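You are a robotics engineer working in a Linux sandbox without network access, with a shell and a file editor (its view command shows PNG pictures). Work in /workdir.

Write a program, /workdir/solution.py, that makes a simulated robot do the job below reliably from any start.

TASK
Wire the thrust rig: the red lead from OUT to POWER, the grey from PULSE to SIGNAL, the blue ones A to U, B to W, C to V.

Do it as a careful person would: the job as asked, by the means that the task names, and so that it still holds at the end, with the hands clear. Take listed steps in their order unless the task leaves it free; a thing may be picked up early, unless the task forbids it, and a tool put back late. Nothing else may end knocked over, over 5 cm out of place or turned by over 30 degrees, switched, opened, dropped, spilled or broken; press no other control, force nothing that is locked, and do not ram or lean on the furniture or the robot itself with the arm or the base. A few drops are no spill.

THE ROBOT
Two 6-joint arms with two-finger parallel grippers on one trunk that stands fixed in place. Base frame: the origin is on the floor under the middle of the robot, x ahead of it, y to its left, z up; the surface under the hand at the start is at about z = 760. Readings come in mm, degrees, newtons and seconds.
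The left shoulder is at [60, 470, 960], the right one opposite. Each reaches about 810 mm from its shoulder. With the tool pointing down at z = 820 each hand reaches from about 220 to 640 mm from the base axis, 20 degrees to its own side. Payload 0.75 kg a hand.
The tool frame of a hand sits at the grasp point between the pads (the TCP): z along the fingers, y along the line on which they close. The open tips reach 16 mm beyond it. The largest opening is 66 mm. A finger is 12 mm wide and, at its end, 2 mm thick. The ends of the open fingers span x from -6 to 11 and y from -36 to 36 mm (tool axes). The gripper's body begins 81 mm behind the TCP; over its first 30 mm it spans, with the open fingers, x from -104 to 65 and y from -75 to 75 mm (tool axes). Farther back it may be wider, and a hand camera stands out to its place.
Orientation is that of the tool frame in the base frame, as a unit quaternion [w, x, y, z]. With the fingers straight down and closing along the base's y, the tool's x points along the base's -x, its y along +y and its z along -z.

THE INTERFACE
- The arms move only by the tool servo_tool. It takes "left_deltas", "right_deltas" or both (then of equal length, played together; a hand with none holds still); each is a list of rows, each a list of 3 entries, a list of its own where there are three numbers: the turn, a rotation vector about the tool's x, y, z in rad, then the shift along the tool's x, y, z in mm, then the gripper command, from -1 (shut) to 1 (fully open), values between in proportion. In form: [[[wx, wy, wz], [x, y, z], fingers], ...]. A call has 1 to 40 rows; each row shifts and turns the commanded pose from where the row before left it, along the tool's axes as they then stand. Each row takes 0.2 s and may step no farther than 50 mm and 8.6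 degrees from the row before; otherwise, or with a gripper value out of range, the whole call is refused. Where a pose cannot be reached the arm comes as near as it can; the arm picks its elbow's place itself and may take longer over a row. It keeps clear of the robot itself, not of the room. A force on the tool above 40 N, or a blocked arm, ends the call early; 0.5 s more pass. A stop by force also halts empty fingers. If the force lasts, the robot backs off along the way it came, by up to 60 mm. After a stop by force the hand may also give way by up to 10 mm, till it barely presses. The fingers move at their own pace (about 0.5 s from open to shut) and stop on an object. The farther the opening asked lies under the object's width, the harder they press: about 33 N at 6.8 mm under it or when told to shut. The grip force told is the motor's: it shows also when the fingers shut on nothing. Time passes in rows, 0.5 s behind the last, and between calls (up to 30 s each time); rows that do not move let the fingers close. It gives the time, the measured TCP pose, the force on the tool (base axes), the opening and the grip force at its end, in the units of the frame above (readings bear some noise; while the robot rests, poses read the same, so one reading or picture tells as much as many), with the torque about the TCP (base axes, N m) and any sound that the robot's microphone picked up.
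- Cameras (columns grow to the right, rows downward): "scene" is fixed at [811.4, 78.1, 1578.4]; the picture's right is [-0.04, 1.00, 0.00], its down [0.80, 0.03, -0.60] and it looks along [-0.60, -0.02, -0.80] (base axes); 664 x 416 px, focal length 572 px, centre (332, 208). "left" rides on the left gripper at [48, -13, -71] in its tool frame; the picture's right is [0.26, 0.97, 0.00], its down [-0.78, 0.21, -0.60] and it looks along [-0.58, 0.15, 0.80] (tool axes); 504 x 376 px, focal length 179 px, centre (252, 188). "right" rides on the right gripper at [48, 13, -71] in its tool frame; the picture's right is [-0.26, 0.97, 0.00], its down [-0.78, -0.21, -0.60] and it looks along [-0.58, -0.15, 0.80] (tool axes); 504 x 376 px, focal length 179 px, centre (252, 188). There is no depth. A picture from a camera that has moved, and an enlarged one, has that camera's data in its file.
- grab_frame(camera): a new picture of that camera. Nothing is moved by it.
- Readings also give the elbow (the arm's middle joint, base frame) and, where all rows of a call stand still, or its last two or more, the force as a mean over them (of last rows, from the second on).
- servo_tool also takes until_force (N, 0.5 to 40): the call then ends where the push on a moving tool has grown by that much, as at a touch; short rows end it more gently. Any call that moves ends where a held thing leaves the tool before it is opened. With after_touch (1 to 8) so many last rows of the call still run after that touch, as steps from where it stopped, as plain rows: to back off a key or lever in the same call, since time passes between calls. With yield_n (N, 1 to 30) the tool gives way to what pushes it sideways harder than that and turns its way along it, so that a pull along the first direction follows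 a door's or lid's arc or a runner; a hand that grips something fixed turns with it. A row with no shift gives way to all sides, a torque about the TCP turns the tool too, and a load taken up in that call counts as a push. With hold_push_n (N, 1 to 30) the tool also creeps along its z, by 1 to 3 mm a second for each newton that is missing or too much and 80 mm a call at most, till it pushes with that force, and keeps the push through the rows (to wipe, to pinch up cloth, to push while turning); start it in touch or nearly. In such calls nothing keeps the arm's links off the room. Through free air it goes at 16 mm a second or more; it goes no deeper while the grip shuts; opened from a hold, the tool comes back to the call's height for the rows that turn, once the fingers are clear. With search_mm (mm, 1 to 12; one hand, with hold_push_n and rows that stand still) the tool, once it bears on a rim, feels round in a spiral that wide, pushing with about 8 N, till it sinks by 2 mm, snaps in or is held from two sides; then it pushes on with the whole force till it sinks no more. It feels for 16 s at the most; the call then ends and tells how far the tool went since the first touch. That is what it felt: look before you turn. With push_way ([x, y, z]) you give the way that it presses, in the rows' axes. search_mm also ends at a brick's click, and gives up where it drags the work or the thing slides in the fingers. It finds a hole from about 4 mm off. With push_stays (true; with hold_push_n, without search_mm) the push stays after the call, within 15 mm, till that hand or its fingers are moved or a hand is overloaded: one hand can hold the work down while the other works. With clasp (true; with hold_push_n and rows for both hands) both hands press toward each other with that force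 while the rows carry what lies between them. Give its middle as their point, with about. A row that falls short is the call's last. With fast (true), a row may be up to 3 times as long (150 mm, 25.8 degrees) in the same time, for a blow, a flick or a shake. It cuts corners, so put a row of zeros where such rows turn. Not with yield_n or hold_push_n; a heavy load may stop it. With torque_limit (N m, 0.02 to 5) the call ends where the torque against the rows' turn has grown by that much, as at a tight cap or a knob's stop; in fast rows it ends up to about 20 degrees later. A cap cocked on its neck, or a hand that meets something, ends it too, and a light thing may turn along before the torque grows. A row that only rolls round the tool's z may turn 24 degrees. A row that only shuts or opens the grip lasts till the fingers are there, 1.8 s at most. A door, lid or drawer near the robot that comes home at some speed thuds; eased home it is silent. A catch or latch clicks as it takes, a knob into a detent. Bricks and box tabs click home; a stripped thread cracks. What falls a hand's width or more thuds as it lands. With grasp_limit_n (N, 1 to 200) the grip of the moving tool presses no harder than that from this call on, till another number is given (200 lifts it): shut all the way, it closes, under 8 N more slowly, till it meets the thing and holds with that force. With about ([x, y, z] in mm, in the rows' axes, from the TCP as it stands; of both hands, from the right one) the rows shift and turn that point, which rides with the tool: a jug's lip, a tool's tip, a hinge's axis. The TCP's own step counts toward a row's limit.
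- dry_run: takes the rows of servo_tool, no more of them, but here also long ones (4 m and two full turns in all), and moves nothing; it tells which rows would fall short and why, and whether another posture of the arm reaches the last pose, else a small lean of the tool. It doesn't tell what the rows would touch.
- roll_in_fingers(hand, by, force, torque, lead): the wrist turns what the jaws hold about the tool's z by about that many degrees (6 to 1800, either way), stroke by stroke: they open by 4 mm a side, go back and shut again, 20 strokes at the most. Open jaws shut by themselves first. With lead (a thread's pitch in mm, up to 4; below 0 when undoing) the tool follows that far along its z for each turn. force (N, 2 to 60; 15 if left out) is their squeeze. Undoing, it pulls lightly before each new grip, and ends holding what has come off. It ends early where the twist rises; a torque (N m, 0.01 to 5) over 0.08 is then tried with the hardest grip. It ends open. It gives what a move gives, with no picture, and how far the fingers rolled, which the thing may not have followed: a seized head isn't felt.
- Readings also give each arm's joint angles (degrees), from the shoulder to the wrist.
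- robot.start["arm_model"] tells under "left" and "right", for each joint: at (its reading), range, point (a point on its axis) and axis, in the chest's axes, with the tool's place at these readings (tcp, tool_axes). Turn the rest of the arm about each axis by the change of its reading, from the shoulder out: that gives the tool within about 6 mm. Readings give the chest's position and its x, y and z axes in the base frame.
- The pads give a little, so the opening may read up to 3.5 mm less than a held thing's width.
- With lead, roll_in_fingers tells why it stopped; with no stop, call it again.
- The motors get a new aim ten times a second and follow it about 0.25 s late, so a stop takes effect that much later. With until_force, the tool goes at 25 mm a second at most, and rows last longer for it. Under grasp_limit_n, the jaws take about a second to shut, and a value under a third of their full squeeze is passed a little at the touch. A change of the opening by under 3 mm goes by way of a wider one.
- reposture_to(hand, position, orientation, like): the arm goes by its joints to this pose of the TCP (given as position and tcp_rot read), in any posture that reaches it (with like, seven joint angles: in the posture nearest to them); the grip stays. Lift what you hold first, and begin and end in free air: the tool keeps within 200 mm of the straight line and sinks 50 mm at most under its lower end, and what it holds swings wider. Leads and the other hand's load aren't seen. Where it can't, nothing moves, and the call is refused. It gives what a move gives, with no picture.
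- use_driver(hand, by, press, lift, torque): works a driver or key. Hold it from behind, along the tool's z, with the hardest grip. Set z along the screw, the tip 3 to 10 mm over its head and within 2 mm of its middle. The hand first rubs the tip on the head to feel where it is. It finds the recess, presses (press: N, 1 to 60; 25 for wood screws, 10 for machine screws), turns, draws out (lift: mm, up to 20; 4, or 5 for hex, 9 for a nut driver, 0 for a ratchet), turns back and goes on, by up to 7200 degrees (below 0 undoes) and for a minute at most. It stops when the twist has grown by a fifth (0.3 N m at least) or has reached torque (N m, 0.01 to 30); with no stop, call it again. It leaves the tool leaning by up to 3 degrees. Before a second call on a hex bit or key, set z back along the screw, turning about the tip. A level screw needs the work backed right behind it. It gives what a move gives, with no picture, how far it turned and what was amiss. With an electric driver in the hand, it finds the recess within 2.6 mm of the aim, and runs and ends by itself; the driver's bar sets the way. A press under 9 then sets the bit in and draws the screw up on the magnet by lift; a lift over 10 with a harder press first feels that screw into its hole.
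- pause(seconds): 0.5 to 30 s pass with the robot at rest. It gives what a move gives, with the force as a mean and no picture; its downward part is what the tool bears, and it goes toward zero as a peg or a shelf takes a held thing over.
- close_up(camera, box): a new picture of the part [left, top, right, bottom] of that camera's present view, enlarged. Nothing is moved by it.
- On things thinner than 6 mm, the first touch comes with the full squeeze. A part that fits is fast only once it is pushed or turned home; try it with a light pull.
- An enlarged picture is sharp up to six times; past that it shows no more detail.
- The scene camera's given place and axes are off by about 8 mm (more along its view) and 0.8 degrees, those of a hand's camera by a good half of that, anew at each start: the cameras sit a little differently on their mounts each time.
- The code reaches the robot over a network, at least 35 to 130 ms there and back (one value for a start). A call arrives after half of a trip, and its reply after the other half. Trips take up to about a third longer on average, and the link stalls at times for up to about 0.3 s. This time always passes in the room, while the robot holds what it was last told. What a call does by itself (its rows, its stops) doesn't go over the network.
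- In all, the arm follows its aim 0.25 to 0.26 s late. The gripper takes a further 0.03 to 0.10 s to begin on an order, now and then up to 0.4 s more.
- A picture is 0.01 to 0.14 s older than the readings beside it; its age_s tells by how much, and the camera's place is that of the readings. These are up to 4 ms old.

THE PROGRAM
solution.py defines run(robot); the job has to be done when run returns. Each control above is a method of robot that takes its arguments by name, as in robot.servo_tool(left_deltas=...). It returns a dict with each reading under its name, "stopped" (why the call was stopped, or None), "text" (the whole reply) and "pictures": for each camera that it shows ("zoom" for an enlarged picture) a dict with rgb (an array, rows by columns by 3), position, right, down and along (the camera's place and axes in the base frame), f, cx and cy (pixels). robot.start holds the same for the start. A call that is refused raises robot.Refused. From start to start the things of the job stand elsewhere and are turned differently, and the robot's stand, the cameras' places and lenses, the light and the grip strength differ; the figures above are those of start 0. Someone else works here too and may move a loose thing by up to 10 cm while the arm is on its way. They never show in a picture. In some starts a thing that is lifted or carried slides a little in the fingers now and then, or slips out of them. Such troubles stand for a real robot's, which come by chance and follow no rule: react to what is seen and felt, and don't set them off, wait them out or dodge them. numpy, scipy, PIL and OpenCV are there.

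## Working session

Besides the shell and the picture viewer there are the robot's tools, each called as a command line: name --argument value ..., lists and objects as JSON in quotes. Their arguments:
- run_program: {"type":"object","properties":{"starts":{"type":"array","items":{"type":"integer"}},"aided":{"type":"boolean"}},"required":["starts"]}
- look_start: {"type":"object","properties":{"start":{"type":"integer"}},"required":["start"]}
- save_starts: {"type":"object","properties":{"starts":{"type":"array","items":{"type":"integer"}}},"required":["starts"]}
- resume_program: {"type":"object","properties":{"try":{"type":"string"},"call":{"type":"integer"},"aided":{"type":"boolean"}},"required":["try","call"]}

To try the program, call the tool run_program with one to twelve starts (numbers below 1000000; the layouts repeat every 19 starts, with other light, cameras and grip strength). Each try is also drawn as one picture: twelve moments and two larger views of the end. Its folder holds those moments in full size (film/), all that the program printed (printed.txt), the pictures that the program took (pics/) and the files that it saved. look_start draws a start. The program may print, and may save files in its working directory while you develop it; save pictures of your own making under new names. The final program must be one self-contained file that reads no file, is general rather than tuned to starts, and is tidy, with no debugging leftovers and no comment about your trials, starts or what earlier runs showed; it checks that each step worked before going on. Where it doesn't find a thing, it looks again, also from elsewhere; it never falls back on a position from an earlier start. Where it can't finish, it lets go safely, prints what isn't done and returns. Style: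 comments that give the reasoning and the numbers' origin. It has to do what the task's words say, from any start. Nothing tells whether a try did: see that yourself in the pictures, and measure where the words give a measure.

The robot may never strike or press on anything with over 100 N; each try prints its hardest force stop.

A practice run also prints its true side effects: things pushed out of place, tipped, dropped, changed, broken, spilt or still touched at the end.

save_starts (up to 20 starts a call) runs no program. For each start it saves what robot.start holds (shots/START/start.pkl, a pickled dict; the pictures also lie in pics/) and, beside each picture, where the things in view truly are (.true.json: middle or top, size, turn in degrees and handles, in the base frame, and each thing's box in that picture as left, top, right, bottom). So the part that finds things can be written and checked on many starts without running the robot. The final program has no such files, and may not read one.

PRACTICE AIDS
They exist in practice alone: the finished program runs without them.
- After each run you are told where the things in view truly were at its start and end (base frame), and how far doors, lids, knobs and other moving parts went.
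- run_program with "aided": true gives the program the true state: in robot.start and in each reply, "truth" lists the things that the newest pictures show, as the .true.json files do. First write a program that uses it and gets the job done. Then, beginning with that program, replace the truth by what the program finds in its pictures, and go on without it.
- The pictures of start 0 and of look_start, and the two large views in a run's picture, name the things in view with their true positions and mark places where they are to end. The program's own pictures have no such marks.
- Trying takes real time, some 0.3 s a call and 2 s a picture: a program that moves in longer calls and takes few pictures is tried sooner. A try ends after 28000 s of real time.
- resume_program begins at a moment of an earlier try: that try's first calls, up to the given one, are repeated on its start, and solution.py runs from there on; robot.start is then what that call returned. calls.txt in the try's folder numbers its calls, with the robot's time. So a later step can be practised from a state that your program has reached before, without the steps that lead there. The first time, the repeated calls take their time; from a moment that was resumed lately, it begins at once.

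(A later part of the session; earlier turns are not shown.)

```bash
cd /workdir && cat src/80_job.py
```

```text
# ---------------------------------------------------------------------------------------------------
# The job
# ---------------------------------------------------------------------------------------------------

CABLE_WIDTH = (0.5, 4.5)  # a cable reads 1.1 to 2.7


class Job:
    def __init__(self, robot):
        self.body = Body(robot)
        self.arms = self.body.arms
        self.rig = Rig(self.arms)
        self.room = Room(self.rig)
        self.tried = []  # where the fingers have been since the last success
        self.laid = collections.Counter()  # how often a lead has been brought to each lane
        self.pushed = collections.Counter()  # how often each socket's plug has been pressed in again
        self.unheard = set()  # sockets in which a plug may have stuck without a snap
        self.proud = []  # plugs that are in, but not home
        self.last_trouble = None

    # ----- getting about

    def travel(self, goals, rest=2):
        """Empty hands to their goals, raising the shoulder on the way by as much as the room needs."""
        paths, share = {}, np.linspace(0, 1, 9)[:, None]
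        for arm, goal in goals.items():
            for raised in (0, 3, 6, 10, 15, 22):
                path = arm.q + share * (goal - arm.q) - np.sqrt(4 * share * (1 - share)) * np.eye(6)[1] * raised * DEG
                poses = [arm.pose(q) for q in path]
                gaps = np.array([self.room.clearance(*pose, max(arm.width, arm.opening)) for pose in poses])
                heights = np.array([pose[0][2] for pose in poses]) - self.rig.table
                if (gaps[1:-1].min() >= min(25, gaps[0], gaps[-1])
                        and heights[1:-1].min() >= min(heights[0] + 15, heights[-1] + 15, 100)):
                    break
            paths[arm] = path[1:] if raised else goal
        self.body.move(paths, 45.0, rest)

    def go_alone(self, arm, goal):
        """One hand to its goal, the other out of the way beside its own shoulder."""
        other = self.body.other(arm)
        self.travel({arm: goal, other: self.parked(other)})

    def parked(self, arm):
        return arm.solve([270, arm.sign * 420, 980], hand_axes(0, 10 * DEG))

    # ----- calibration

    def gaze(self, arm, target, azimuth, elevation, distance, roll):
        """Angles at which the camera sees the target just clear of the fingertips (degrees given)."""
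        direction = turn(UP * azimuth * DEG) @ [np.cos(elevation * DEG), 0, -np.sin(elevation * DEG)]
        tool = turn(direction * roll * DEG) @ hand_axes(azimuth * DEG, (73 - elevation) * DEG)
        return arm.solve(target - direction * distance - tool @ arm.eye()[0], tool)

    def find_rig(self):
        blind = list(self.arms)
        for x, y, z, yaw, pitch in ((300, 170, 930, 10, 45), (270, 130, 950, 0, 55), (340, 210, 940, 25, 42),
                                    (250, 220, 920, 20, 55), (330, 130, 960, 0, 38)):
            self.body.move({arm: arm.reach([x, arm.sign * y, z], hand_axes(-arm.sign * yaw * DEG, pitch * DEG))
                            for arm in blind}, rest=2)
            for arm in list(blind):
                view = self.body.look(arm)
                pixels = spot_rings(view)
                log(0, "first", arm.side, len(pixels))  # DBG
                if pixels:
                    self.rig.sightings.append((view, pixels, 1.0))
                    blind.remove(arm)
            if not blind:
                return self.rig.fit(8)
        raise Trouble("the row of sockets is not to be seen")

    def calibrate(self, arm):
        """The readings are degrees off, so each arm is calibrated on the rings: from far and from many
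        sides, then in the postures of plugging in. Last the camera finds its own fingertips."""
        rig, body = self.rig, self.body
        for k, (along, azimuth, elevation, distance, roll) in enumerate((
                (130, 0, 38, 240, 0), (190, 35, 38, 220, 0), (200, -5, 38, 180, 25), (150, -50, 40, 200, -10),
                (0, -40, 35, 230, 10), (20, -15, 50, 190, -20))):
            target = rig.world([0, arm.sign * along, 0])
            q = self.gaze(arm, target, arm.sign * azimuth, elevation, distance, arm.sign * roll)
            if q is not None:
                self.go_alone(arm, q)
                tcp, tool = arm.pose()
                rings = np.array([rig.socket(name) for name in SOCKETS])
                rays = unit(np.vstack([rings, target]) - tcp - tool @ arm.eye()[0])
                facing = (rays[:-1] @ rig.axes[:, 0] > 0.4) & (rays[:-1] @ rays[-1] > 0.8)
                rig.sight(body.look(arm, np.vstack([rings[facing], target]), 16), 16 if k < 4 else 8)
        for name in ("A", "POWER", "PULSE", "OUT") if arm.sign > 0 else ("B", "C", "U", "W"):
            tools = [hand_axes(0, 25 * DEG, -arm.sign * roll * DEG) for roll in (0, 10, 20, 30)]
            postures = [arm.solve(rig.socket(name) + rig.axes @ [-40, 0, 25] - tool @ PAD, tool) for tool in tools]
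            for q in sorted((q for q in postures if q is not None), key=lambda q: -min(q[2], 72 * DEG))[:1]:
                self.go_alone(arm, q)
                rig.sight(body.look(arm, rig.socket(name), 25), 6, [name])
        self.go_alone(arm, arm.reach(rig.world([-130, arm.sign * 350, 90]), hand_axes(-arm.sign * 20 * DEG, 0)))
        for opening in (66, 40):
            body.grip(arm, opening)
            tcp, tool = arm.pose()
            view = body.look(arm, [tcp + tool @ [6, side * opening / 2, 14] for side in (-1, 1)], 10)
            corners = finger_corners(view)
            if corners:
                rig.sightings.append((view, corners, 0.7))
                rig.fit()
        log(0, "calibrated", rig.state, arm.errors[18:21], np.array(rig.misses) * 200)  # DBG

    # ----- looking over the table

    def vantage(self, arm, ahead, aside, slant):
        """Angles that put the camera high over the table, its picture's long side along the row. The fingers
        mostly hide 11 degrees of the half that is used; where they hide more, it looks that much farther out."""
        _, below, ahead_of_lens = (FINGER_CORNER - arm.eye()[0]) @ arm.eye()[1]
        slant += 1.5 * max(0, np.arctan2(-below, ahead_of_lens) - 11 * DEG)
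        down = np.array([np.cos(slant), 0, np.sin(slant)])
        along = np.array([np.sin(slant), 0, -np.cos(slant)])
        tool = np.column_stack([[0, 1, 0], down, along]) @ arm.eye()[1].T
        wanted = self.rig.world([ahead, arm.sign * aside, 285 - SOCKET_HEIGHT])
        easy = np.array([330, arm.sign * 350, wanted[2]])
        for place in np.linspace(wanted, easy, 15):
            q = arm.solve(place - tool @ arm.eye()[0], tool)
            if q is not None:
                return q
        raise Trouble("the %s camera cannot be put over the table" % arm.side)

    def survey(self, offset=0.0):
        """Both hands look down from several places. Most cables run along the row, so their heights come from
        views at different distances from it; the last is for what hangs over the table's edge. offset moves
        all of them, for a second opinion."""
        views = []
        for arm in self.arms:
            arm.opening = 6.0  # nearly shut, the fingers hide least
        places = (-50, 200, 21), (-120, 380, 40), (-230, 310, 38), (-265, 135, 58), (-110, 150, 18)
        for ahead, aside, slant in places:
            self.travel({arm: self.vantage(arm, ahead - offset / 2 - 12 * arm.sign, aside + offset, (slant + 2 * arm.sign) * DEG)
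                         for arm in self.arms})
            views += [self.body.look_ahead(arm) for arm in self.arms]
        keep("survey", views=views, filled=sorted(self.room.filled))  # DBG
        keep("end", rig=self.rig.state, errors={a.side: a.errors for a in self.arms})  # DBG
        survey = Survey(self.rig, views, self.room.filled | self.unheard)
        log(0, "SURVEY m%.0f rss%d" % (survey.margin, __import__("resource").getrusage(0).ru_maxrss / 1e3), " ".join("%s%s(%d,%d,%.1f|%d s%.2f L%d/%d)" % (p.colour[0], p.socket or "", *(self.rig.local(p.middle) + [0, 0, 35]), p.heading / DEG, p.support, path_lengths(p.cable)[-1], p.bends) for p in survey.plugs))  # DBG
        return survey

    # ----- taking and laying down

    def hover(self, arm, grasp):
        self.tried.append(grasp.pad)
        arm.opening = grasp.opening
        self.go_alone(arm, arm.reach(*grasp.pose(HOVER)))

    def descend(self, arm, grasp, plug):
        """Open fingers round a plug. It is looked at twice on the way, which shows whether it is still there
        and, from the two heights, exactly where."""
        self.hover(arm, grasp)
        views, seen = [], plug
        for above in (16.0, 0.0):
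            views.append(self.body.look(arm, seen.at(-15), 28))
            masks = {view: behind_fingers(view, 1.5) for view in views}
            seen = fit_plug(plug, views, [3, 3, 1, 3, 3, 8], (4, 3, 2, 1.5, 1, 1),
                            lambda view, points: pixel_values(masks[view], view.project(points)) > 0)
            keep("hover", v=views[-1], g=plug, f=seen)  # DBG
            log(1, "hover", seen.middle - plug.middle, seen.middle[2] - self.rig.table, seen.axes[2, :2] / DEG, seen.support)  # DBG
            if seen.support < 0.35:  # gone, or in shade too deep for an outline
                if likeness(views[-1].sample([plug.at(np.arange(-30.0, -2))]), plug.colour).mean() < 0.4:
                    raise Trouble("the %s plug is not where it was" % plug.colour)
                seen = plug
            there = grasp.moved(plug.middle, np.r_[seen.middle[:2], plug.middle[2]], wrap(seen.heading - plug.heading))
            self.body.slide(arm, [there.pose(above)], 12 if above else 5, free=bool(above))
        log(1, "down", (arm.pose()[0] - there.pose()[0]) @ there.frame)  # DBG
        return there, seen

    def take_cable(self, arm, grasp, plug):
        """Pinch a plug's cable, if a look from above shows that it is still there."""
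        self.hover(arm, grasp)
        view = self.body.look(arm, grasp.pad, 35)
        cable = np.vstack([end.cable for end in ends(plug)])
        piece = cable[np.linalg.norm(cable - grasp.pad, axis=1) < 30]
        shifts = np.array(list(itertools.product(np.arange(-4, 4.1), np.arange(-4, 4.1), [0])))
        shares = likeness(view.sample(piece + shifts[:, None]), plug.colour).mean(1)
        keep("hover", v=view, pts=piece)  # DBG
        log(1, "cable seen", shares.max(), shares ** 4 @ shifts / (shares ** 4).sum())  # DBG
        if shares.max() < 0.5:
            raise Trouble("the %s cable is not where it was" % plug.colour)
        grasp = grasp.moved(np.zeros(3), np.average(shifts, 0, shares ** 4), 0.0)
        self.body.slide(arm, [grasp.pose(12)], 14)
        self.body.slide(arm, [grasp.pose(-0.5)], 5, free=False)
        log(1, "down", (arm.pose()[0] - grasp.pose()[0]) @ grasp.frame)  # DBG
        self.body.grip(arm, 0)
        log(0, "cable width", arm.width)  # DBG
        if not CABLE_WIDTH[0] < arm.width < CABLE_WIDTH[1]:
            width = arm.width
            self.let_go(arm, max(grasp.opening, width + 6), grasp.frame[:, 2])
            raise Trouble("the fingers closed to %.1f mm, which is not one cable" % width)

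    def let_go(self, arm, opening, up):
        """Open just enough, and leave the way the fingers came."""
        self.body.grip(arm, opening)
        tcp, tool = arm.pose()
        self.body.slide(arm, [(tcp + up * height, tool) for height in (20, 45)], 12)

    def take(self, arm, grasp, plug):
        """Grasp a plug; returns its pose in the tool frame."""
        grasp, seen = self.descend(arm, grasp, plug)
        self.body.grip(arm, 0)
        log(0, "width", arm.width)  # DBG
        if not HELD_WIDTH[0] < arm.width < HELD_WIDTH[1]:
            width = arm.width
            keep("held", v=self.body.look(arm, seen.middle, 30), g=seen, f=None)  # DBG
            self.let_go(arm, max(grasp.opening, width + 6), grasp.frame[:, 2])
            raise Trouble("the fingers closed to %.1f mm, which is not a plug held squarely" % width)
        # Closing centres the plug between the pads and squares it to them; its other three freedoms stay.
        tcp, tool = arm.pose()
        pin = unit(tool.T @ seen.axes[:, 0] * [1, 0, 1])
        middle = tool.T @ (seen.middle - tcp) * [1, 0, 1]
        held = Plug(plug.colour, middle + pin * BODY_LENGTH / 2, np.column_stack([pin, [0, 1, 0], np.cross(pin, [0, 1, 0])]))
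        if not plug.socket and box_distance(self.rig.local(seen.tip), BOXES) < -1:  # left half in one
            self.body.slide(arm, [(tcp - 16 * self.rig.axes[:, 0], tool)], 4)
        return held

    def carry(self, arm, up, tcp, tool):
        """Lift a plug, bring it well away from the boxes, and over to a pose at the same height. A cable that
        is pushed curls up, so a plug that has to go backwards is mostly turned before it travels."""
        start, axes = arm.pose()
        high = start + up * max(10, self.rig.table + 60 - (start + axes @ PAD)[2])
        here, there = self.rig.local([high + axes @ PAD, tcp + tool @ PAD])
        away = high - self.rig.axes[:, 0] * max(0, 55 + here[0])
        forwards = ramp(unit(there - here) @ -axes[:, 0], -0.3, 0.6)
        turned = arm.pose(arm.q + (0.7 - 0.45 * forwards) * (arm.reach(tcp, tool) - arm.q))[1]
        midway = here + (0.2 + 0.45 * forwards) * (there - here)
        midway[0] = min(midway[0], 0.85 * here[0], there[0])
        poses, last = [(start + up * 10, axes), (high, axes)], arm.q
        for pose in (away, axes), (self.rig.world(midway) - turned @ PAD, turned):
            q = arm.solve(*pose)
            if q is not None and abs(q[5] - last[5]) < np.pi:  # else it lies past the end of the wrist's range
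                poses, last = poses + [pose], q
        self.body.slide(arm, poses + [(tcp, tool)], 18)

    def shift(self, plug, arm, grasp, there):
        self.take(arm, grasp, plug)
        self.carry(arm, grasp.frame[:, 2], *there.pose(HOVER))
        self.body.slide(arm, [there.pose(14)], 14)
        self.body.slide(arm, [there.pose()], 6, free=False)
        self.let_go(arm, 22, UP)

    def drag(self, plug, arm, grasp, there):
        self.take_cable(arm, grasp, plug)
        self.body.slide(arm, [(tcp, grasp.pose()[1]) for tcp in np.linspace(grasp.pose(8)[0], there.pose(4)[0], 5)], 12)
        self.let_go(arm, 14, grasp.frame[:, 2])

    def move_lead(self, plug, arm, grasp, path):
        self.take_cable(arm, grasp, plug)
        self.body.move({arm: path[:-1]}, 16.0)
        self.body.move({arm: path[-1]}, 10.0, free=False)
        self.let_go(arm, 16, UP)

    # ----- plugging in

    def plug_in(self, plug, name, arm, grasp, roll):
        log(0, "PLUG", name, self.rig.local(plug.middle)[:2], "cost", grasp.cost, arm.side, "pitch", round(grasp.pitch / DEG), "open", grasp.opening, "pad", ((grasp.pad - plug.place) @ grasp.frame)[::2], "lean", round(grasp.frame[2, 1] / DEG), "roll", round(roll / DEG))  # DBG
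        insertion = Insertion(self.body, self.rig, arm, self.take(arm, grasp, plug), name, roll)
        # No farther from the boxes than the plug lay, or its cable would sweep over what lies in front.
        self.carry(arm, grasp.frame[:, 2], *insertion.lined_up([np.clip(self.rig.local(plug.middle)[0] + 10, -70, -40), 0, 25]))
        self.body.slide(arm, [insertion.lined_up([-32, 0, 18])], 14)
        self.unheard.add(name)
        insertion.run()
        self.unheard.remove(name)
        self.room.filled.add(name)
        self.tried.clear()
        self.let_go(arm, 21, insertion.axes[:, 2])

    def push_home(self, planner, plug):
        """Press in again a plug that stands out of its socket. It snaps only if it was far out."""
        name = plug.socket
        self.pushed[name] += 1
        self.room.filled.remove(name)  # it is no obstacle to its own grasp
        arm = min(self.arms, key=lambda arm: planner.seat(arm, name, 20 * DEG)[0])
        self.room.filled.add(name)
        roll = planner.seat(arm, name, 20 * DEG)[1]
        if roll is None:
            raise Trouble("the plug in %s cannot be got at" % name)
        log(0, "PUSH", name, self.rig.local(plug.place)[0], arm.side, round(roll / DEG))  # DBG
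        frame = along_frame(self.rig.axes[:, 0], roll)
        held = self.take(arm, Grasp(plug.middle - 2 * frame[:, 2], frame, 20 * DEG, 24, 0), plug)
        insertion = Insertion(self.body, self.rig, arm, held, name, roll)
        try:
            insertion.push(insertion.tip()[1:], PRESS_FORCES[:self.pushed[name]])
            if insertion.snapped():
                self.unheard.discard(name)
        finally:
            self.let_go(arm, 21, frame[:, 2])

    # ----- deciding

    def begin_lead(self, planner, lead, patient):
        """Bring one of the loose leads to its lane, or, once they all lie well, put this one's first end in."""
        dispatcher = Dispatcher(planner, LEADS[LEADS.index(lead):], self.laid)
        move = dispatcher.next_to_move()
        if move is not None:
            log(0, "TOW" if len(move[3]) == 6 else "LAY", move[0][0], self.rig.local(move[2].pad)[:2], "cost", move[2].cost, move[1].side, "pitch", round(move[2].pitch / DEG))  # DBG
            self.move_lead(dispatcher.roles[move[0]], *move[1:])
            self.laid[dispatcher.lanes[move[0]]] += 1
            return self.tried.clear()
        if lead not in dispatcher.roles:
            raise Trouble("no loose lead for %s and %s is to be seen" % lead)
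        _, plug, name = dispatcher.first_end(dispatcher.roles[lead], lead)
        log(1, "first end", _)  # DBG
        self.work_on(planner, plug, name, patient)

    def work_on(self, planner, plug, name, patient):
        """Put a plug in, or first bring it to where it can be grasped well."""
        cost, *way = planner.direct(plug, name)
        if cost > 4:
            shift, drag = (plan(plug, self.room.filled, name) for plan in (planner.shift, planner.drag))
            log(0, "HARD", name, self.rig.local(plug.middle), cost, shift[0], drag[0], *[self.rig.local(g.pad) for w in (shift, drag) for g in w[2:] if g])  # DBG
            if min(shift[0], drag[0]) + (2 if patient else 6) < cost:
                return self.shift(plug, *shift[1:]) if shift[0] < drag[0] else self.drag(plug, *drag[1:])
        if cost == np.inf:
            raise Trouble("the plug for %s cannot be got at" % name)
        self.plug_in(plug, name, *way)

    def fetch_end(self, planner, first, name):
        """A lead's second plug is out of sight, so pull at its cable from where that was last seen."""
        cable = first.cable[::-1]
        way = unit(cable[0] - resample(cable, 12.0))
        plug = lying_plug(first.colour, cable[0] + 20 * way, np.arctan2(way[1], way[0]))
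        plug.cable, plug.mate, plug.traced = cable, first, True
        cost, *way = planner.drag(plug, self.room.filled, name)
        log(0, "FETCH", name, self.rig.local(plug.middle), cost)  # DBG
        if cost > 12:
            raise Trouble("the plug for %s is not to be seen" % name)
        self.drag(plug, *way)

    def step(self, planner, lead, patient, troubles):
        """One thing towards this lead, after so many troubles in a row. A survey that leaves something open
        is first repeated."""
        colour = SOCKETS[lead[0]][0]
        plugs = [plug for plug in planner.survey.plugs if plug.colour == colour]
        if not troubles and len(plugs) < PLUG_COUNT[colour]:
            raise Trouble("a %s plug is not to be seen" % colour)
        if not self.room.filled & set(lead):
            return self.begin_lead(planner, lead, patient)
        name = lead[lead[0] in self.room.filled]
        first = next((plug for plug in plugs if plug.socket in lead), None)
        # The other end is the one that the cable leads to, or else the loose plug that has no loose mate.
        loose = [plug for plug in plugs if not plug.socket]
        single = [plug for plug in loose if not (plug.traced and plug.mate in loose)]
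        if len(single) != 1 and first is not None and first.mate in loose and (first.traced or troubles):
            single = [first.mate]
        if not single and first is not None and troubles > 1:
            return self.fetch_end(planner, first, name)
        if len(single) != 1:
            raise Trouble("it is not clear which plug is meant for %s" % name)
        self.work_on(planner, single[0], name, patient)

    def recount(self, survey):
        """Strike off a socket whose plug is gone, and note the plugs that stand out. That is seen to 1 mm,
        seldom 3, so more is allowed of one that has been pressed in again."""
        seated = {plug.socket: plug for plug in survey.plugs if plug.socket}
        for name in self.room.filled - set(seated):
            if any(self.rig.measure_ring(view, name, 3) is not None for view in survey.views):
                log(0, "LOST", name)  # DBG
                self.room.filled.remove(name)
        self.room.filled |= set(seated)
        self.unheard &= set(seated)
        self.proud = [plug for name, plug in seated.items()
                      if name in self.unheard or -self.rig.local(plug.place)[0] > (3.8 if self.pushed[name] else 2.6)]

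    def unwired(self):
        return [lead for lead in LEADS if not self.room.filled >= set(lead)]

    def free_hands(self):
        """After trouble: lay down what is still held, in the middle of the free strip, and lift the hand."""
        for arm in (arm for arm in self.arms if arm.opening == 0):
            tcp, tool = arm.pose()
            x, _, z = self.rig.local(tcp + tool @ PAD)
            with contextlib.suppress(Trouble):
                if arm.width > CABLE_WIDTH[0] and z > 16 - SOCKET_HEIGHT:
                    back = tcp - self.rig.axes[:, 0] * (x + 90)
                    self.body.slide(arm, [(back, tool), (back - UP * (z + SOCKET_HEIGHT - 16), tool)], 10, free=False)
            with contextlib.suppress(Trouble):
                self.let_go(arm, 22, UP)

    def wire(self):
        self.find_rig()
        for arm in self.arms:
            self.calibrate(arm)
        troubles, steps, given_up = 0, collections.Counter(), []
        while len(given_up) < 2:
            steps[len(self.room.filled)] += 1
            if troubles > 5 or steps[len(self.room.filled)] > (9 if self.room.filled else 18):
                given_up += [lead for lead in self.unwired() if lead not in given_up][:1] or [None]
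                troubles = steps[len(self.room.filled)] = 0
                log(0, "GIVEN UP", given_up)  # DBG
            try:
                planner = Planner(self.room, self.survey(25 * (troubles % 3)), self.tried)
                self.recount(planner.survey)
                proud = [plug for plug in self.proud if self.pushed[plug.socket] < 3]
                leads = [lead for lead in self.unwired() if lead not in given_up]
                if proud:
                    self.push_home(planner, proud[0])
                elif leads:
                    self.step(planner, leads[0], not self.room.filled or steps[len(self.room.filled)] < 5, troubles)
                else:
                    break
                troubles = 0
            except (Trouble, ValueError, IndexError) as trouble:  # the latter two: a fit that found no data
                log(0, "TROUBLE", trouble if isinstance(trouble, Trouble) else "EXC " + __import__("traceback").format_exc())  # DBG
                troubles, self.last_trouble = troubles + 1, trouble
                self.free_hands()


def run(robot):
    job = Job(robot)
    try:
        job.wire()
    except Trouble as trouble:
        job.last_trouble = trouble
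    with contextlib.suppress(Trouble):
        job.travel({arm: job.parked(arm) for arm in job.arms})
    if job.unwired():
        print("Not wired: %s. Last trouble: %s." % (", ".join(map(" to ".join, job.unwired())), job.last_trouble))
    for plug in job.proud:
        print("The plug in %s is not fully home." % plug.socket)
    if not job.unwired() and not job.proud:
        print("All five leads are wired.")
```

```bash
cd /workdir && cat src/20_arm.py src/10_head.py
```

```text
# ---------------------------------------------------------------------------------------------------
# Arms
# ---------------------------------------------------------------------------------------------------

JOINTS = [0, 1, 3, 4, 5, 6]  # the third of the seven readings is a dummy
LEVER = np.array([480.0, 500.0, 480.0, 170.0, 200.0, 60.0])  # mm that a held pin moves per radian
FINGER_CORNER = np.array([9.4, 0.0, 16.0])  # of a shut finger's tip, on the camera's side (tool frame)

# What is unknown of an arm, as standard deviations: six joint offsets, six sags (per N m of weight),
# six backlashes (taken up by the weight), the camera's shift and turn on its mount, its focal length.
ARM_SPREAD = np.r_[np.array([0.6, 0.6, 0.6, 2.5, 2.5, 2.5]) * DEG,
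                   np.array([1e-3, 0.05, 0.05, 0.3, 0.3, 0.3]) * DEG,
                   np.array([1e-3, 1e-3, 1e-3, 0.1, 0.1, 0.15]) * DEG,
                   [5.0] * 3, [0.4 * DEG] * 3, 0.001]
STIFFNESS = np.array([150e3, 270e3, 380e3, 63e3, 165e3, 60e3])  # N mm per radian, from force against deflection


class Friction:
    """How far each joint's aim has to lead it before it moves, learnt from every move by a Kalman filter.
    The state: by what shift and turn the robot's aim differs from the one reckoned here (it takes only
    steps and never tells their sum), then each joint's extra lead going backwards and going forwards."""

    def __init__(self, arm):
        self.arm = arm
        self.state = np.zeros(18)
        self.doubt = np.eye(18) * (0.2 * DEG) ** 2
        self.lose_aim()

    def lose_aim(self):
        self.state[:6] = self.doubt[:6] = self.doubt[:, :6] = 0
        self.doubt[:6, :6] = np.diag([6.0] * 3 + [0.8 * DEG] * 3) ** 2

    def model(self, q, way):
        """The usual lead of joints going this way (-1, 0 or 1 each), and what the state adds to it."""
        forwards = (1 + way) / 2
        lifting = 0.3 + 0.17 * self.arm.error_terms(q)[1, 1]  # the shoulder's friction grows with its load
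        usual = forwards * [0.15, 0.65, 0.4, 0.15, 0.25, 0.2] - (1 - forwards) * [0.15, lifting, 0.45, 0.15, 0.25, 0.2]
        shifted = np.linalg.inv(self.arm.jacobian(q, np.array([350.0, self.arm.sign * 150, 850])))
        return usual * DEG, np.hstack([shifted, np.diag(1 - forwards), np.diag(forwards)])

    def lead(self, q, way):
        usual, design = self.model(q, way)
        return usual + design @ self.state

    def learn(self, way, distance, noise):
        """After a move of so many mm through free air. A joint that stood still tells little."""
        usual, design = self.model(self.arm.q, way)
        self.doubt[6:, 6:] += np.kron([[1, 0.3], [0.3, 1]], np.eye(6)) * (0.13 * DEG) ** 2 * (distance + 15) / 200
        spread = design @ self.doubt @ design.T + np.diag(np.where(way, noise, 0.25 * DEG) ** 2)
        gain = self.doubt @ design.T @ np.linalg.inv(spread)
        self.state += gain @ (self.arm.aim - self.arm.q - usual - design @ self.state)
        self.doubt -= gain @ design @ self.doubt


class Arm:
    """One arm: its kinematics as read, its calibration and the pose that it was last told to take."""

    def __init__(self, start, side):
        self.side = side
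        self.sign = 1 if side == "left" else -1
        model = start["arm_model"][side]
        chest = np.array(start["chest position"], float)
        self.zero = np.radians(model["at"])[JOINTS]
        self.limits = np.radians(model["range"])[JOINTS]
        self.points = np.array(model["point"])[JOINTS] + chest
        self.axes = unit(np.array(model["axis"])[JOINTS])
        self.tcp = np.array(model["tcp"]) + chest
        self.tool = Rotation.from_matrix(np.array(model["tool_axes"]).T).as_matrix()
        place, axes = picture_pose(start["pictures"][side])
        self.eye_place = self.tool.T @ (place - self.tcp)
        self.eye_axes = self.tool.T @ axes
        self.errors = np.zeros(len(ARM_SPREAD))
        self.friction = Friction(self)
        self.q = self.zero.copy()
        self.aim = self.zero.copy()
        self.read(start)
        self.opening = self.width

    def chain(self, q):
        """TCP, tool axes, and a point and the direction of each joint's axis."""
        axes, shift = np.eye(3), np.zeros(3)
        points, directions = np.empty((6, 3)), np.empty((6, 3))
        for j in range(6):
            points[j], directions[j] = axes @ self.points[j] + shift, axes @ self.axes[j]
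            axes = axes @ turn(self.axes[j] * (q[j] - self.zero[j]))
            shift = points[j] - axes @ self.points[j]
        return axes @ self.tcp + shift, axes @ self.tool, points, directions

    def jacobian(self, q, point=None):
        tcp, _, points, directions = self.chain(q)
        return np.vstack([cross(directions, (tcp if point is None else point) - points).T, directions.T])

    def error_terms(self, q):
        """What offset, sag and backlash are multiplied by. The masses are rough; the fit scales them."""
        tcp, axes, points, directions = self.chain(q)
        masses = ((1, 0.8, (points[1] + points[2]) / 2), (2, 0.7, (points[2] + points[4]) / 2),
                  (5, 1.0, tcp + axes @ [-10, 0, -120]))
        weight = sum(-0.0098 * mass * cross(directions, centre - points)[:, 2] * (np.arange(6) <= link)
                     for link, mass, centre in masses)
        return np.array([np.ones(6), weight, np.tanh(weight / [1, 1, 1, 0.1, 0.1, 0.02])])

    def true_joints(self, q):
        return q + (self.errors[:18].reshape(3, 6) * self.error_terms(q)).sum(0)

    def pose(self, q=None):
        """Where the tool truly is at these readings."""
        return self.chain(self.true_joints(self.q if q is None else q))[:2]

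    def eye(self):
        """The camera's true pose in the tool frame."""
        return self.eye_place + self.errors[18:21], turn(self.errors[21:24]) @ self.eye_axes

    def unbent(self, place, axes, seed):
        """Joint angles of the ideal arm for a pose, in the seed's posture, and how far off they leave it."""
        q = seed.copy()
        for _ in range(40):
            tcp, now, points, directions = self.chain(q)
            miss = np.r_[place - tcp, 200 * turn_vector(axes @ now.T)]
            if np.abs(miss).max() < 0.01:
                break
            jac = np.vstack([cross(directions, tcp - points).T, 200 * directions.T])
            step = np.linalg.solve(jac.T @ jac + 4 * np.eye(6), jac.T @ miss)
            q += step * min(1.0, 0.5 / np.abs(step).max())
        return q, np.abs(miss).max()

    def solve(self, place, axes):
        """Readings at which the tool truly has this pose, or None. The elbow stays up and the wrist bent
        down, and both stay away from straight, where the robot's own solver would lose the path."""
        place = np.asarray(place, float)
        out = place - 200 * axes[:, 2] - self.points[1]
        bearing = np.arctan2(out[1], out[0])
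        yaw = np.arctan2(-axes[0, 1], axes[1, 1])
        seed = np.array([-self.sign * bearing, 0.3, 1.7, 0.0, 1.1, self.sign * wrap(yaw - bearing)])
        true, miss = self.unbent(place, axes, seed)
        true[5] = wrap(true[5])
        q = 2 * true - self.true_joints(true)
        q += true - self.true_joints(q)
        inside = np.all(q > self.limits[:, 0] + 4 * DEG) and np.all(q < self.limits[:, 1] - 4 * DEG)
        return q if miss < 0.05 and inside and q[2] > 32 * DEG and q[4] > 14 * DEG and abs(q[3]) < 110 * DEG else None

    def reach(self, place, axes):
        q = self.solve(place, axes)
        if q is None:
            raise Trouble("the %s arm does not reach %s" % (self.side, np.round(place)))
        return q

    def read(self, reply):
        """Take a reply's readings. Angles come rounded to 0.1 degrees, which is 1 mm at the hand, so they
        are refined with the TCP's place, which comes to 0.1 mm."""
        q = np.radians(reply[self.side + "_joint angles"])[JOINTS]
        jac = self.jacobian(q)[:3]
        miss = np.array(reply[self.side + "_position"]) - self.chain(q)[0]
        self.q = q + jac.T @ np.linalg.solve(jac @ jac.T + 100.0 ** 2 * np.eye(3), miss)
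        self.width = reply[self.side + "_width"]
        self.force = np.array(reply.get(self.side + "_mean force", reply[self.side + "_force"]), float)

    def steps(self, q_from, q_to, step):
        """Aims from one to the other, at most step mm and 7 degrees apart."""
        change = q_to - q_from
        speeds = np.array([self.jacobian(q_from + part * change) @ change for part in (0, 0.5, 1)])
        rows = max(np.linalg.norm(speeds[:, :3], axis=1).max() / step,
                   np.linalg.norm(speeds[:, 3:], axis=1).max() / (7 * DEG))
        return list(np.linspace(q_from, q_to, int(rows) + 2)[1:])

    def row(self, q_from, q_to):
        place, axes = self.chain(q_from)[:2]
        next_place, next_axes = self.chain(q_to)[:2]
        return [turn_vector(axes.T @ next_axes).tolist(), (axes.T @ (next_place - place)).tolist(),
                float(np.clip(self.opening / 33.0 - 1, -1, 1))]


def picture_pose(picture):
    axes = np.column_stack([picture["right"], picture["down"], picture["along"]])
    return np.array(picture["position"], float), Rotation.from_matrix(axes).as_matrix()


class View:
    """A hand camera's picture with the camera's calibrated pose."""

    def __init__(self, arm, picture):
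        self.arm = arm
        self.rgb = np.ascontiguousarray(picture["rgb"], np.uint8)
        self.nominal_f = picture["f"]
        self.centre = np.array([picture["cx"], picture["cy"]]) - 0.5  # pixel centres at whole numbers
        self.width = arm.width
        place, axes = picture_pose(picture)
        tool = axes @ arm.eye_axes.T
        self.q = arm.unbent(place - tool @ arm.eye_place, tool, arm.q)[0]
        self.locate()

    def locate(self):
        self.tcp, self.tool = self.arm.pose(self.q)
        place, axes = self.arm.eye()
        self.place, self.axes = self.tcp + self.tool @ place, self.tool @ axes
        self.f = self.nominal_f * (1 + self.arm.errors[24])

    def fingertip(self, side):
        return self.tcp + self.tool @ (FINGER_CORNER + [0, side * self.width / 2, 0])

    def project(self, points):
        local = (np.asarray(points) - self.place) @ self.axes
        return local[..., :2] / np.maximum(local[..., 2:], 1e-3) * self.f + self.centre

    def rays(self, pixels):
        flat = (np.asarray(pixels, float) - self.centre) / self.f
        return unit(np.concatenate([flat, np.ones_like(flat[..., :1])], -1) @ self.axes.T)

    def inside(self, pixels, margin=0):
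        return np.all((pixels >= margin) & (pixels <= np.array(self.rgb.shape[1::-1]) - 1 - margin), -1)

    def sample(self, points):
        """The colours seen at a two-dimensional array of points."""
        pixels = np.clip(self.project(points), -9999, 9999).astype(np.float32)
        return cv2.remap(self.rgb.astype(np.float32), pixels, None, cv2.INTER_LINEAR, borderMode=cv2.BORDER_REPLICATE)


class Body:
    """Both arms: moves given as joint angles, and pictures."""

    def __init__(self, robot):
        self.robot = robot
        self.left, self.right = self.arms = Arm(robot.start, "left"), Arm(robot.start, "right")
        self.lens = {arm: robot.start["pictures"][arm.side] for arm in self.arms}
        self.heard = ""

    def other(self, arm):
        return self.right if arm is self.left else self.left

    def play(self, paths):
        """Run equally long lists of joint aims, a row each. Raises Stopped if a call ends early."""
        length = len(next(iter(paths.values())))
        for first in range(0, length, 40):
            rows = {}
            for arm, path in paths.items():
                aims = [arm.aim] + list(path[first:first + 40])
                rows[arm.side + "_deltas"] = [arm.row(a, b) for a, b in zip(aims, aims[1:])]
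                arm.aim = np.array(aims[-1])
            short = self.servo(rows)
            if short:
                # The aim is now unknown, but an arm that has come to rest is within its friction of it.
                self.servo({arm.side + "_deltas": [arm.row(arm.q, arm.q)] * 2 for arm in paths})
                for arm in paths:
                    arm.aim = arm.q.copy()
                    arm.friction.lose_aim()
                raise Stopped("a move ended early: " + short)

    def servo(self, rows):
        """One call; returns why it fell short, if it did."""
        try:
            reply = self.robot.servo_tool(**rows)
        except self.robot.Refused as refusal:
            return "refused, %s" % refusal
        for arm in self.arms:
            arm.read(reply)
        self.heard += str(reply.get("heard", ""))
        short = reply["stopped"] or next((key for key in reply if "out of reach" in key), None)
        log_reply(reply, short)  # DBG
        keep("raw", **{a.side: np.r_[a.aim, a.q, a.force, reply[a.side + "_ft_torque"], a.friction.lead(a.q, np.zeros(6))] for a in self.arms}, heard=reply.get("heard"), short=short)  # DBG
        return short

    def move(self, goals, step=35.0, rest=1, free=True):
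        """Go straight in joint space through each arm's list of goals, at most step mm a row. Each joint is
        aimed past its goal so that friction leaves it on it. free: the hand touches nothing at the end."""
        paths, ways, starts = {}, {}, {arm: arm.q.copy() for arm in goals}
        for arm, stations in goals.items():
            path, last = [arm.aim], arm.q
            for goal in np.atleast_2d(stations):
                ways[arm] = np.sign(goal - last) * (np.abs(goal - last) * LEVER > 0.15)
                if len(path) == 1:  # take up the slack first, so that all joints set off together
                    path += arm.steps(arm.aim, last + arm.friction.lead(last, ways[arm]), 35.0)
                path += arm.steps(path[-1], goal + arm.friction.lead(goal, ways[arm]), step)
                last = goal
            paths[arm] = path[1:]
        length = max(map(len, paths.values())) + rest
        self.play({arm: path + path[-1:] * (length - len(path)) for arm, path in paths.items()})
        for arm in goals if free else ():
            distance = np.abs((arm.q - starts[arm]) * LEVER).max()
            arm.friction.learn(ways[arm], distance, (0.04 + 0.003 * min(step, distance)) * DEG)
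            log(2, "moved", round(distance), (arm.jacobian(arm.q) @ (arm.q - np.atleast_2d(goals[arm])[-1]))[:3], (arm.q - np.atleast_2d(goals[arm])[-1]) / DEG, ways[arm].astype(int))  # DBG

    def slide(self, arm, poses, step, free=True):
        """Through poses that lie close together, so that the wrist has no call to turn over."""
        path = [arm.reach(*pose) for pose in poses]
        if np.abs(np.diff([arm.q] + path, axis=0)).max() > 220 * DEG:
            raise Trouble("the %s wrist is at its limit" % arm.side)
        self.move({arm: path}, step, free=free)

    def press(self, arm, point, force):
        """Push at a point with a force. The robot stops at a reading of 40 N, and half of that would be the
        friction of shoulder and elbow if they moved. So they only hold, and the wrist does the pushing."""
        torques = arm.jacobian(arm.true_joints(arm.q), point)[:3].T @ force
        eased, loaded = (arm.q + arm.friction.lead(arm.q, np.sign(torques) * [1, 0, -0.3, 1, 1, 1]) + part * torques / STIFFNESS
                         for part in (0.4, 1))
        self.play({arm: arm.steps(arm.aim, eased, 12.0) + arm.steps(eased, loaded, 7.0) + [loaded]})

    def grip(self, arm, opening):
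        """Work the fingers with the joints eased off, so that the hand neither creeps nor springs."""
        eased = arm.q + arm.friction.lead(arm.q, np.zeros(6))
        self.play({arm: arm.steps(arm.aim, eased, 35.0)})
        arm.opening = opening
        self.play({arm: [eased] * 3})

    def look(self, arm, points=None, margin=0.0):
        """A picture; given points, enlarged to show just them and margin mm around."""
        if points is None:
            return View(arm, self.robot.grab_frame(camera=arm.side)["pictures"][arm.side])
        lens = self.lens[arm]
        size = np.array(lens["rgb"].shape[1::-1], float)
        (tcp, tool), (place, axes) = arm.pose(), arm.eye()
        local = (np.atleast_2d(points) - tcp - tool @ place) @ tool @ axes
        depth = np.maximum(local[:, 2:], 10.0)
        pixels = local[:, :2] / depth * lens["f"] + [lens["cx"], lens["cy"]]
        pad = margin * lens["f"] * np.linalg.norm(local, axis=1, keepdims=True) / depth ** 2
        low, high = np.clip((pixels - pad).min(0), 0, size), np.clip((pixels + pad).max(0), 0, size)
        half = size / 2 * np.clip(((high - low) / size).max(), 1 / 6, 1)  # sharp up to six times
        middle = np.clip((low + high) / 2, half, size - half)
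        box = np.round(np.r_[middle - half, middle + half]).astype(int).tolist()
        return View(arm, self.robot.close_up(camera=arm.side, box=box)["pictures"]["zoom"])

    def look_ahead(self, arm):
        """The upper half of the view, which the fingers leave free, enlarged twice in two pictures."""
        height, width = (side // 2 for side in self.lens[arm]["rgb"].shape[:2])
        parts = [self.robot.close_up(camera=arm.side, box=[left, 0, left + width, height])["pictures"]["zoom"]
                 for left in (0, width)]
        return View(arm, dict(parts[0], rgb=np.hstack([part["rgb"] for part in parts])))
"""Wire the thrust rig with two soft, poorly calibrated arms.

Units are mm, N and radians unless a name or comment says degrees.
"""
import collections
import contextlib
import functools
import itertools

import cv2
import numpy as np
from scipy import ndimage, sparse
from scipy.sparse import csgraph
from scipy.spatial import cKDTree
from scipy.spatial.transform import Rotation

DEG = np.pi / 180
UP = np.array([0.0, 0.0, 1.0])
TABLE_Z = 760.0

# The rig, measured in rectified pictures: four boxes screwed down in one row, their fronts in one
# plane. Each socket: its colour and its place along the row, leftwards from A.
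SOCKETS = {
    "OUT": ("red", 245.0), "PULSE": ("grey", 155.0), "POWER": ("red", 84.0), "SIGNAL": ("grey", 42.0),
    "A": ("blue", 0.0), "B": ("blue", -42.0), "C": ("blue", -84.0),
    "U": ("blue", -151.0), "V": ("blue", -195.0), "W": ("blue", -239.0),
}
LEADS = (("OUT", "POWER"), ("PULSE", "SIGNAL"), ("A", "U"), ("B", "W"), ("C", "V"))  # left socket first
SOCKET_HEIGHT = 35.0
RING_RADIUS = 8.2
HOLE_RADIUS = 3.3


class Trouble(Exception):
    """A step did not work; the message says what was seen."""


class Stopped(Trouble):
    """The robot ended a move early."""


def unit(v):
    v = np.asarray(v, float)
    return v / np.maximum(np.linalg.norm(v, axis=-1, keepdims=True), 1e-12)


def turn(vector):
    """The matrix of a rotation vector."""
    return cv2.Rodrigues(np.asarray(vector, float))[0]


def turn_vector(matrix):
    return cv2.Rodrigues(matrix)[0].ravel()


def cross(a, b):
    """np.cross without its overhead, which would dominate the kinematics."""
    return a[..., [1, 2, 0]] * b[..., [2, 0, 1]] - a[..., [2, 0, 1]] * b[..., [1, 2, 0]]


def wrap(angle):
    return (angle + np.pi) % (2 * np.pi) - np.pi


def hand_axes(yaw, pitch, roll=0.0):
    """Tool axes of a hand whose camera looks towards yaw, its fingers pitched that way from straight down."""
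    return turn(UP * yaw) @ turn([roll, 0, 0]) @ turn([0, -pitch, 0]) @ np.diag([-1.0, 1.0, -1.0])
```

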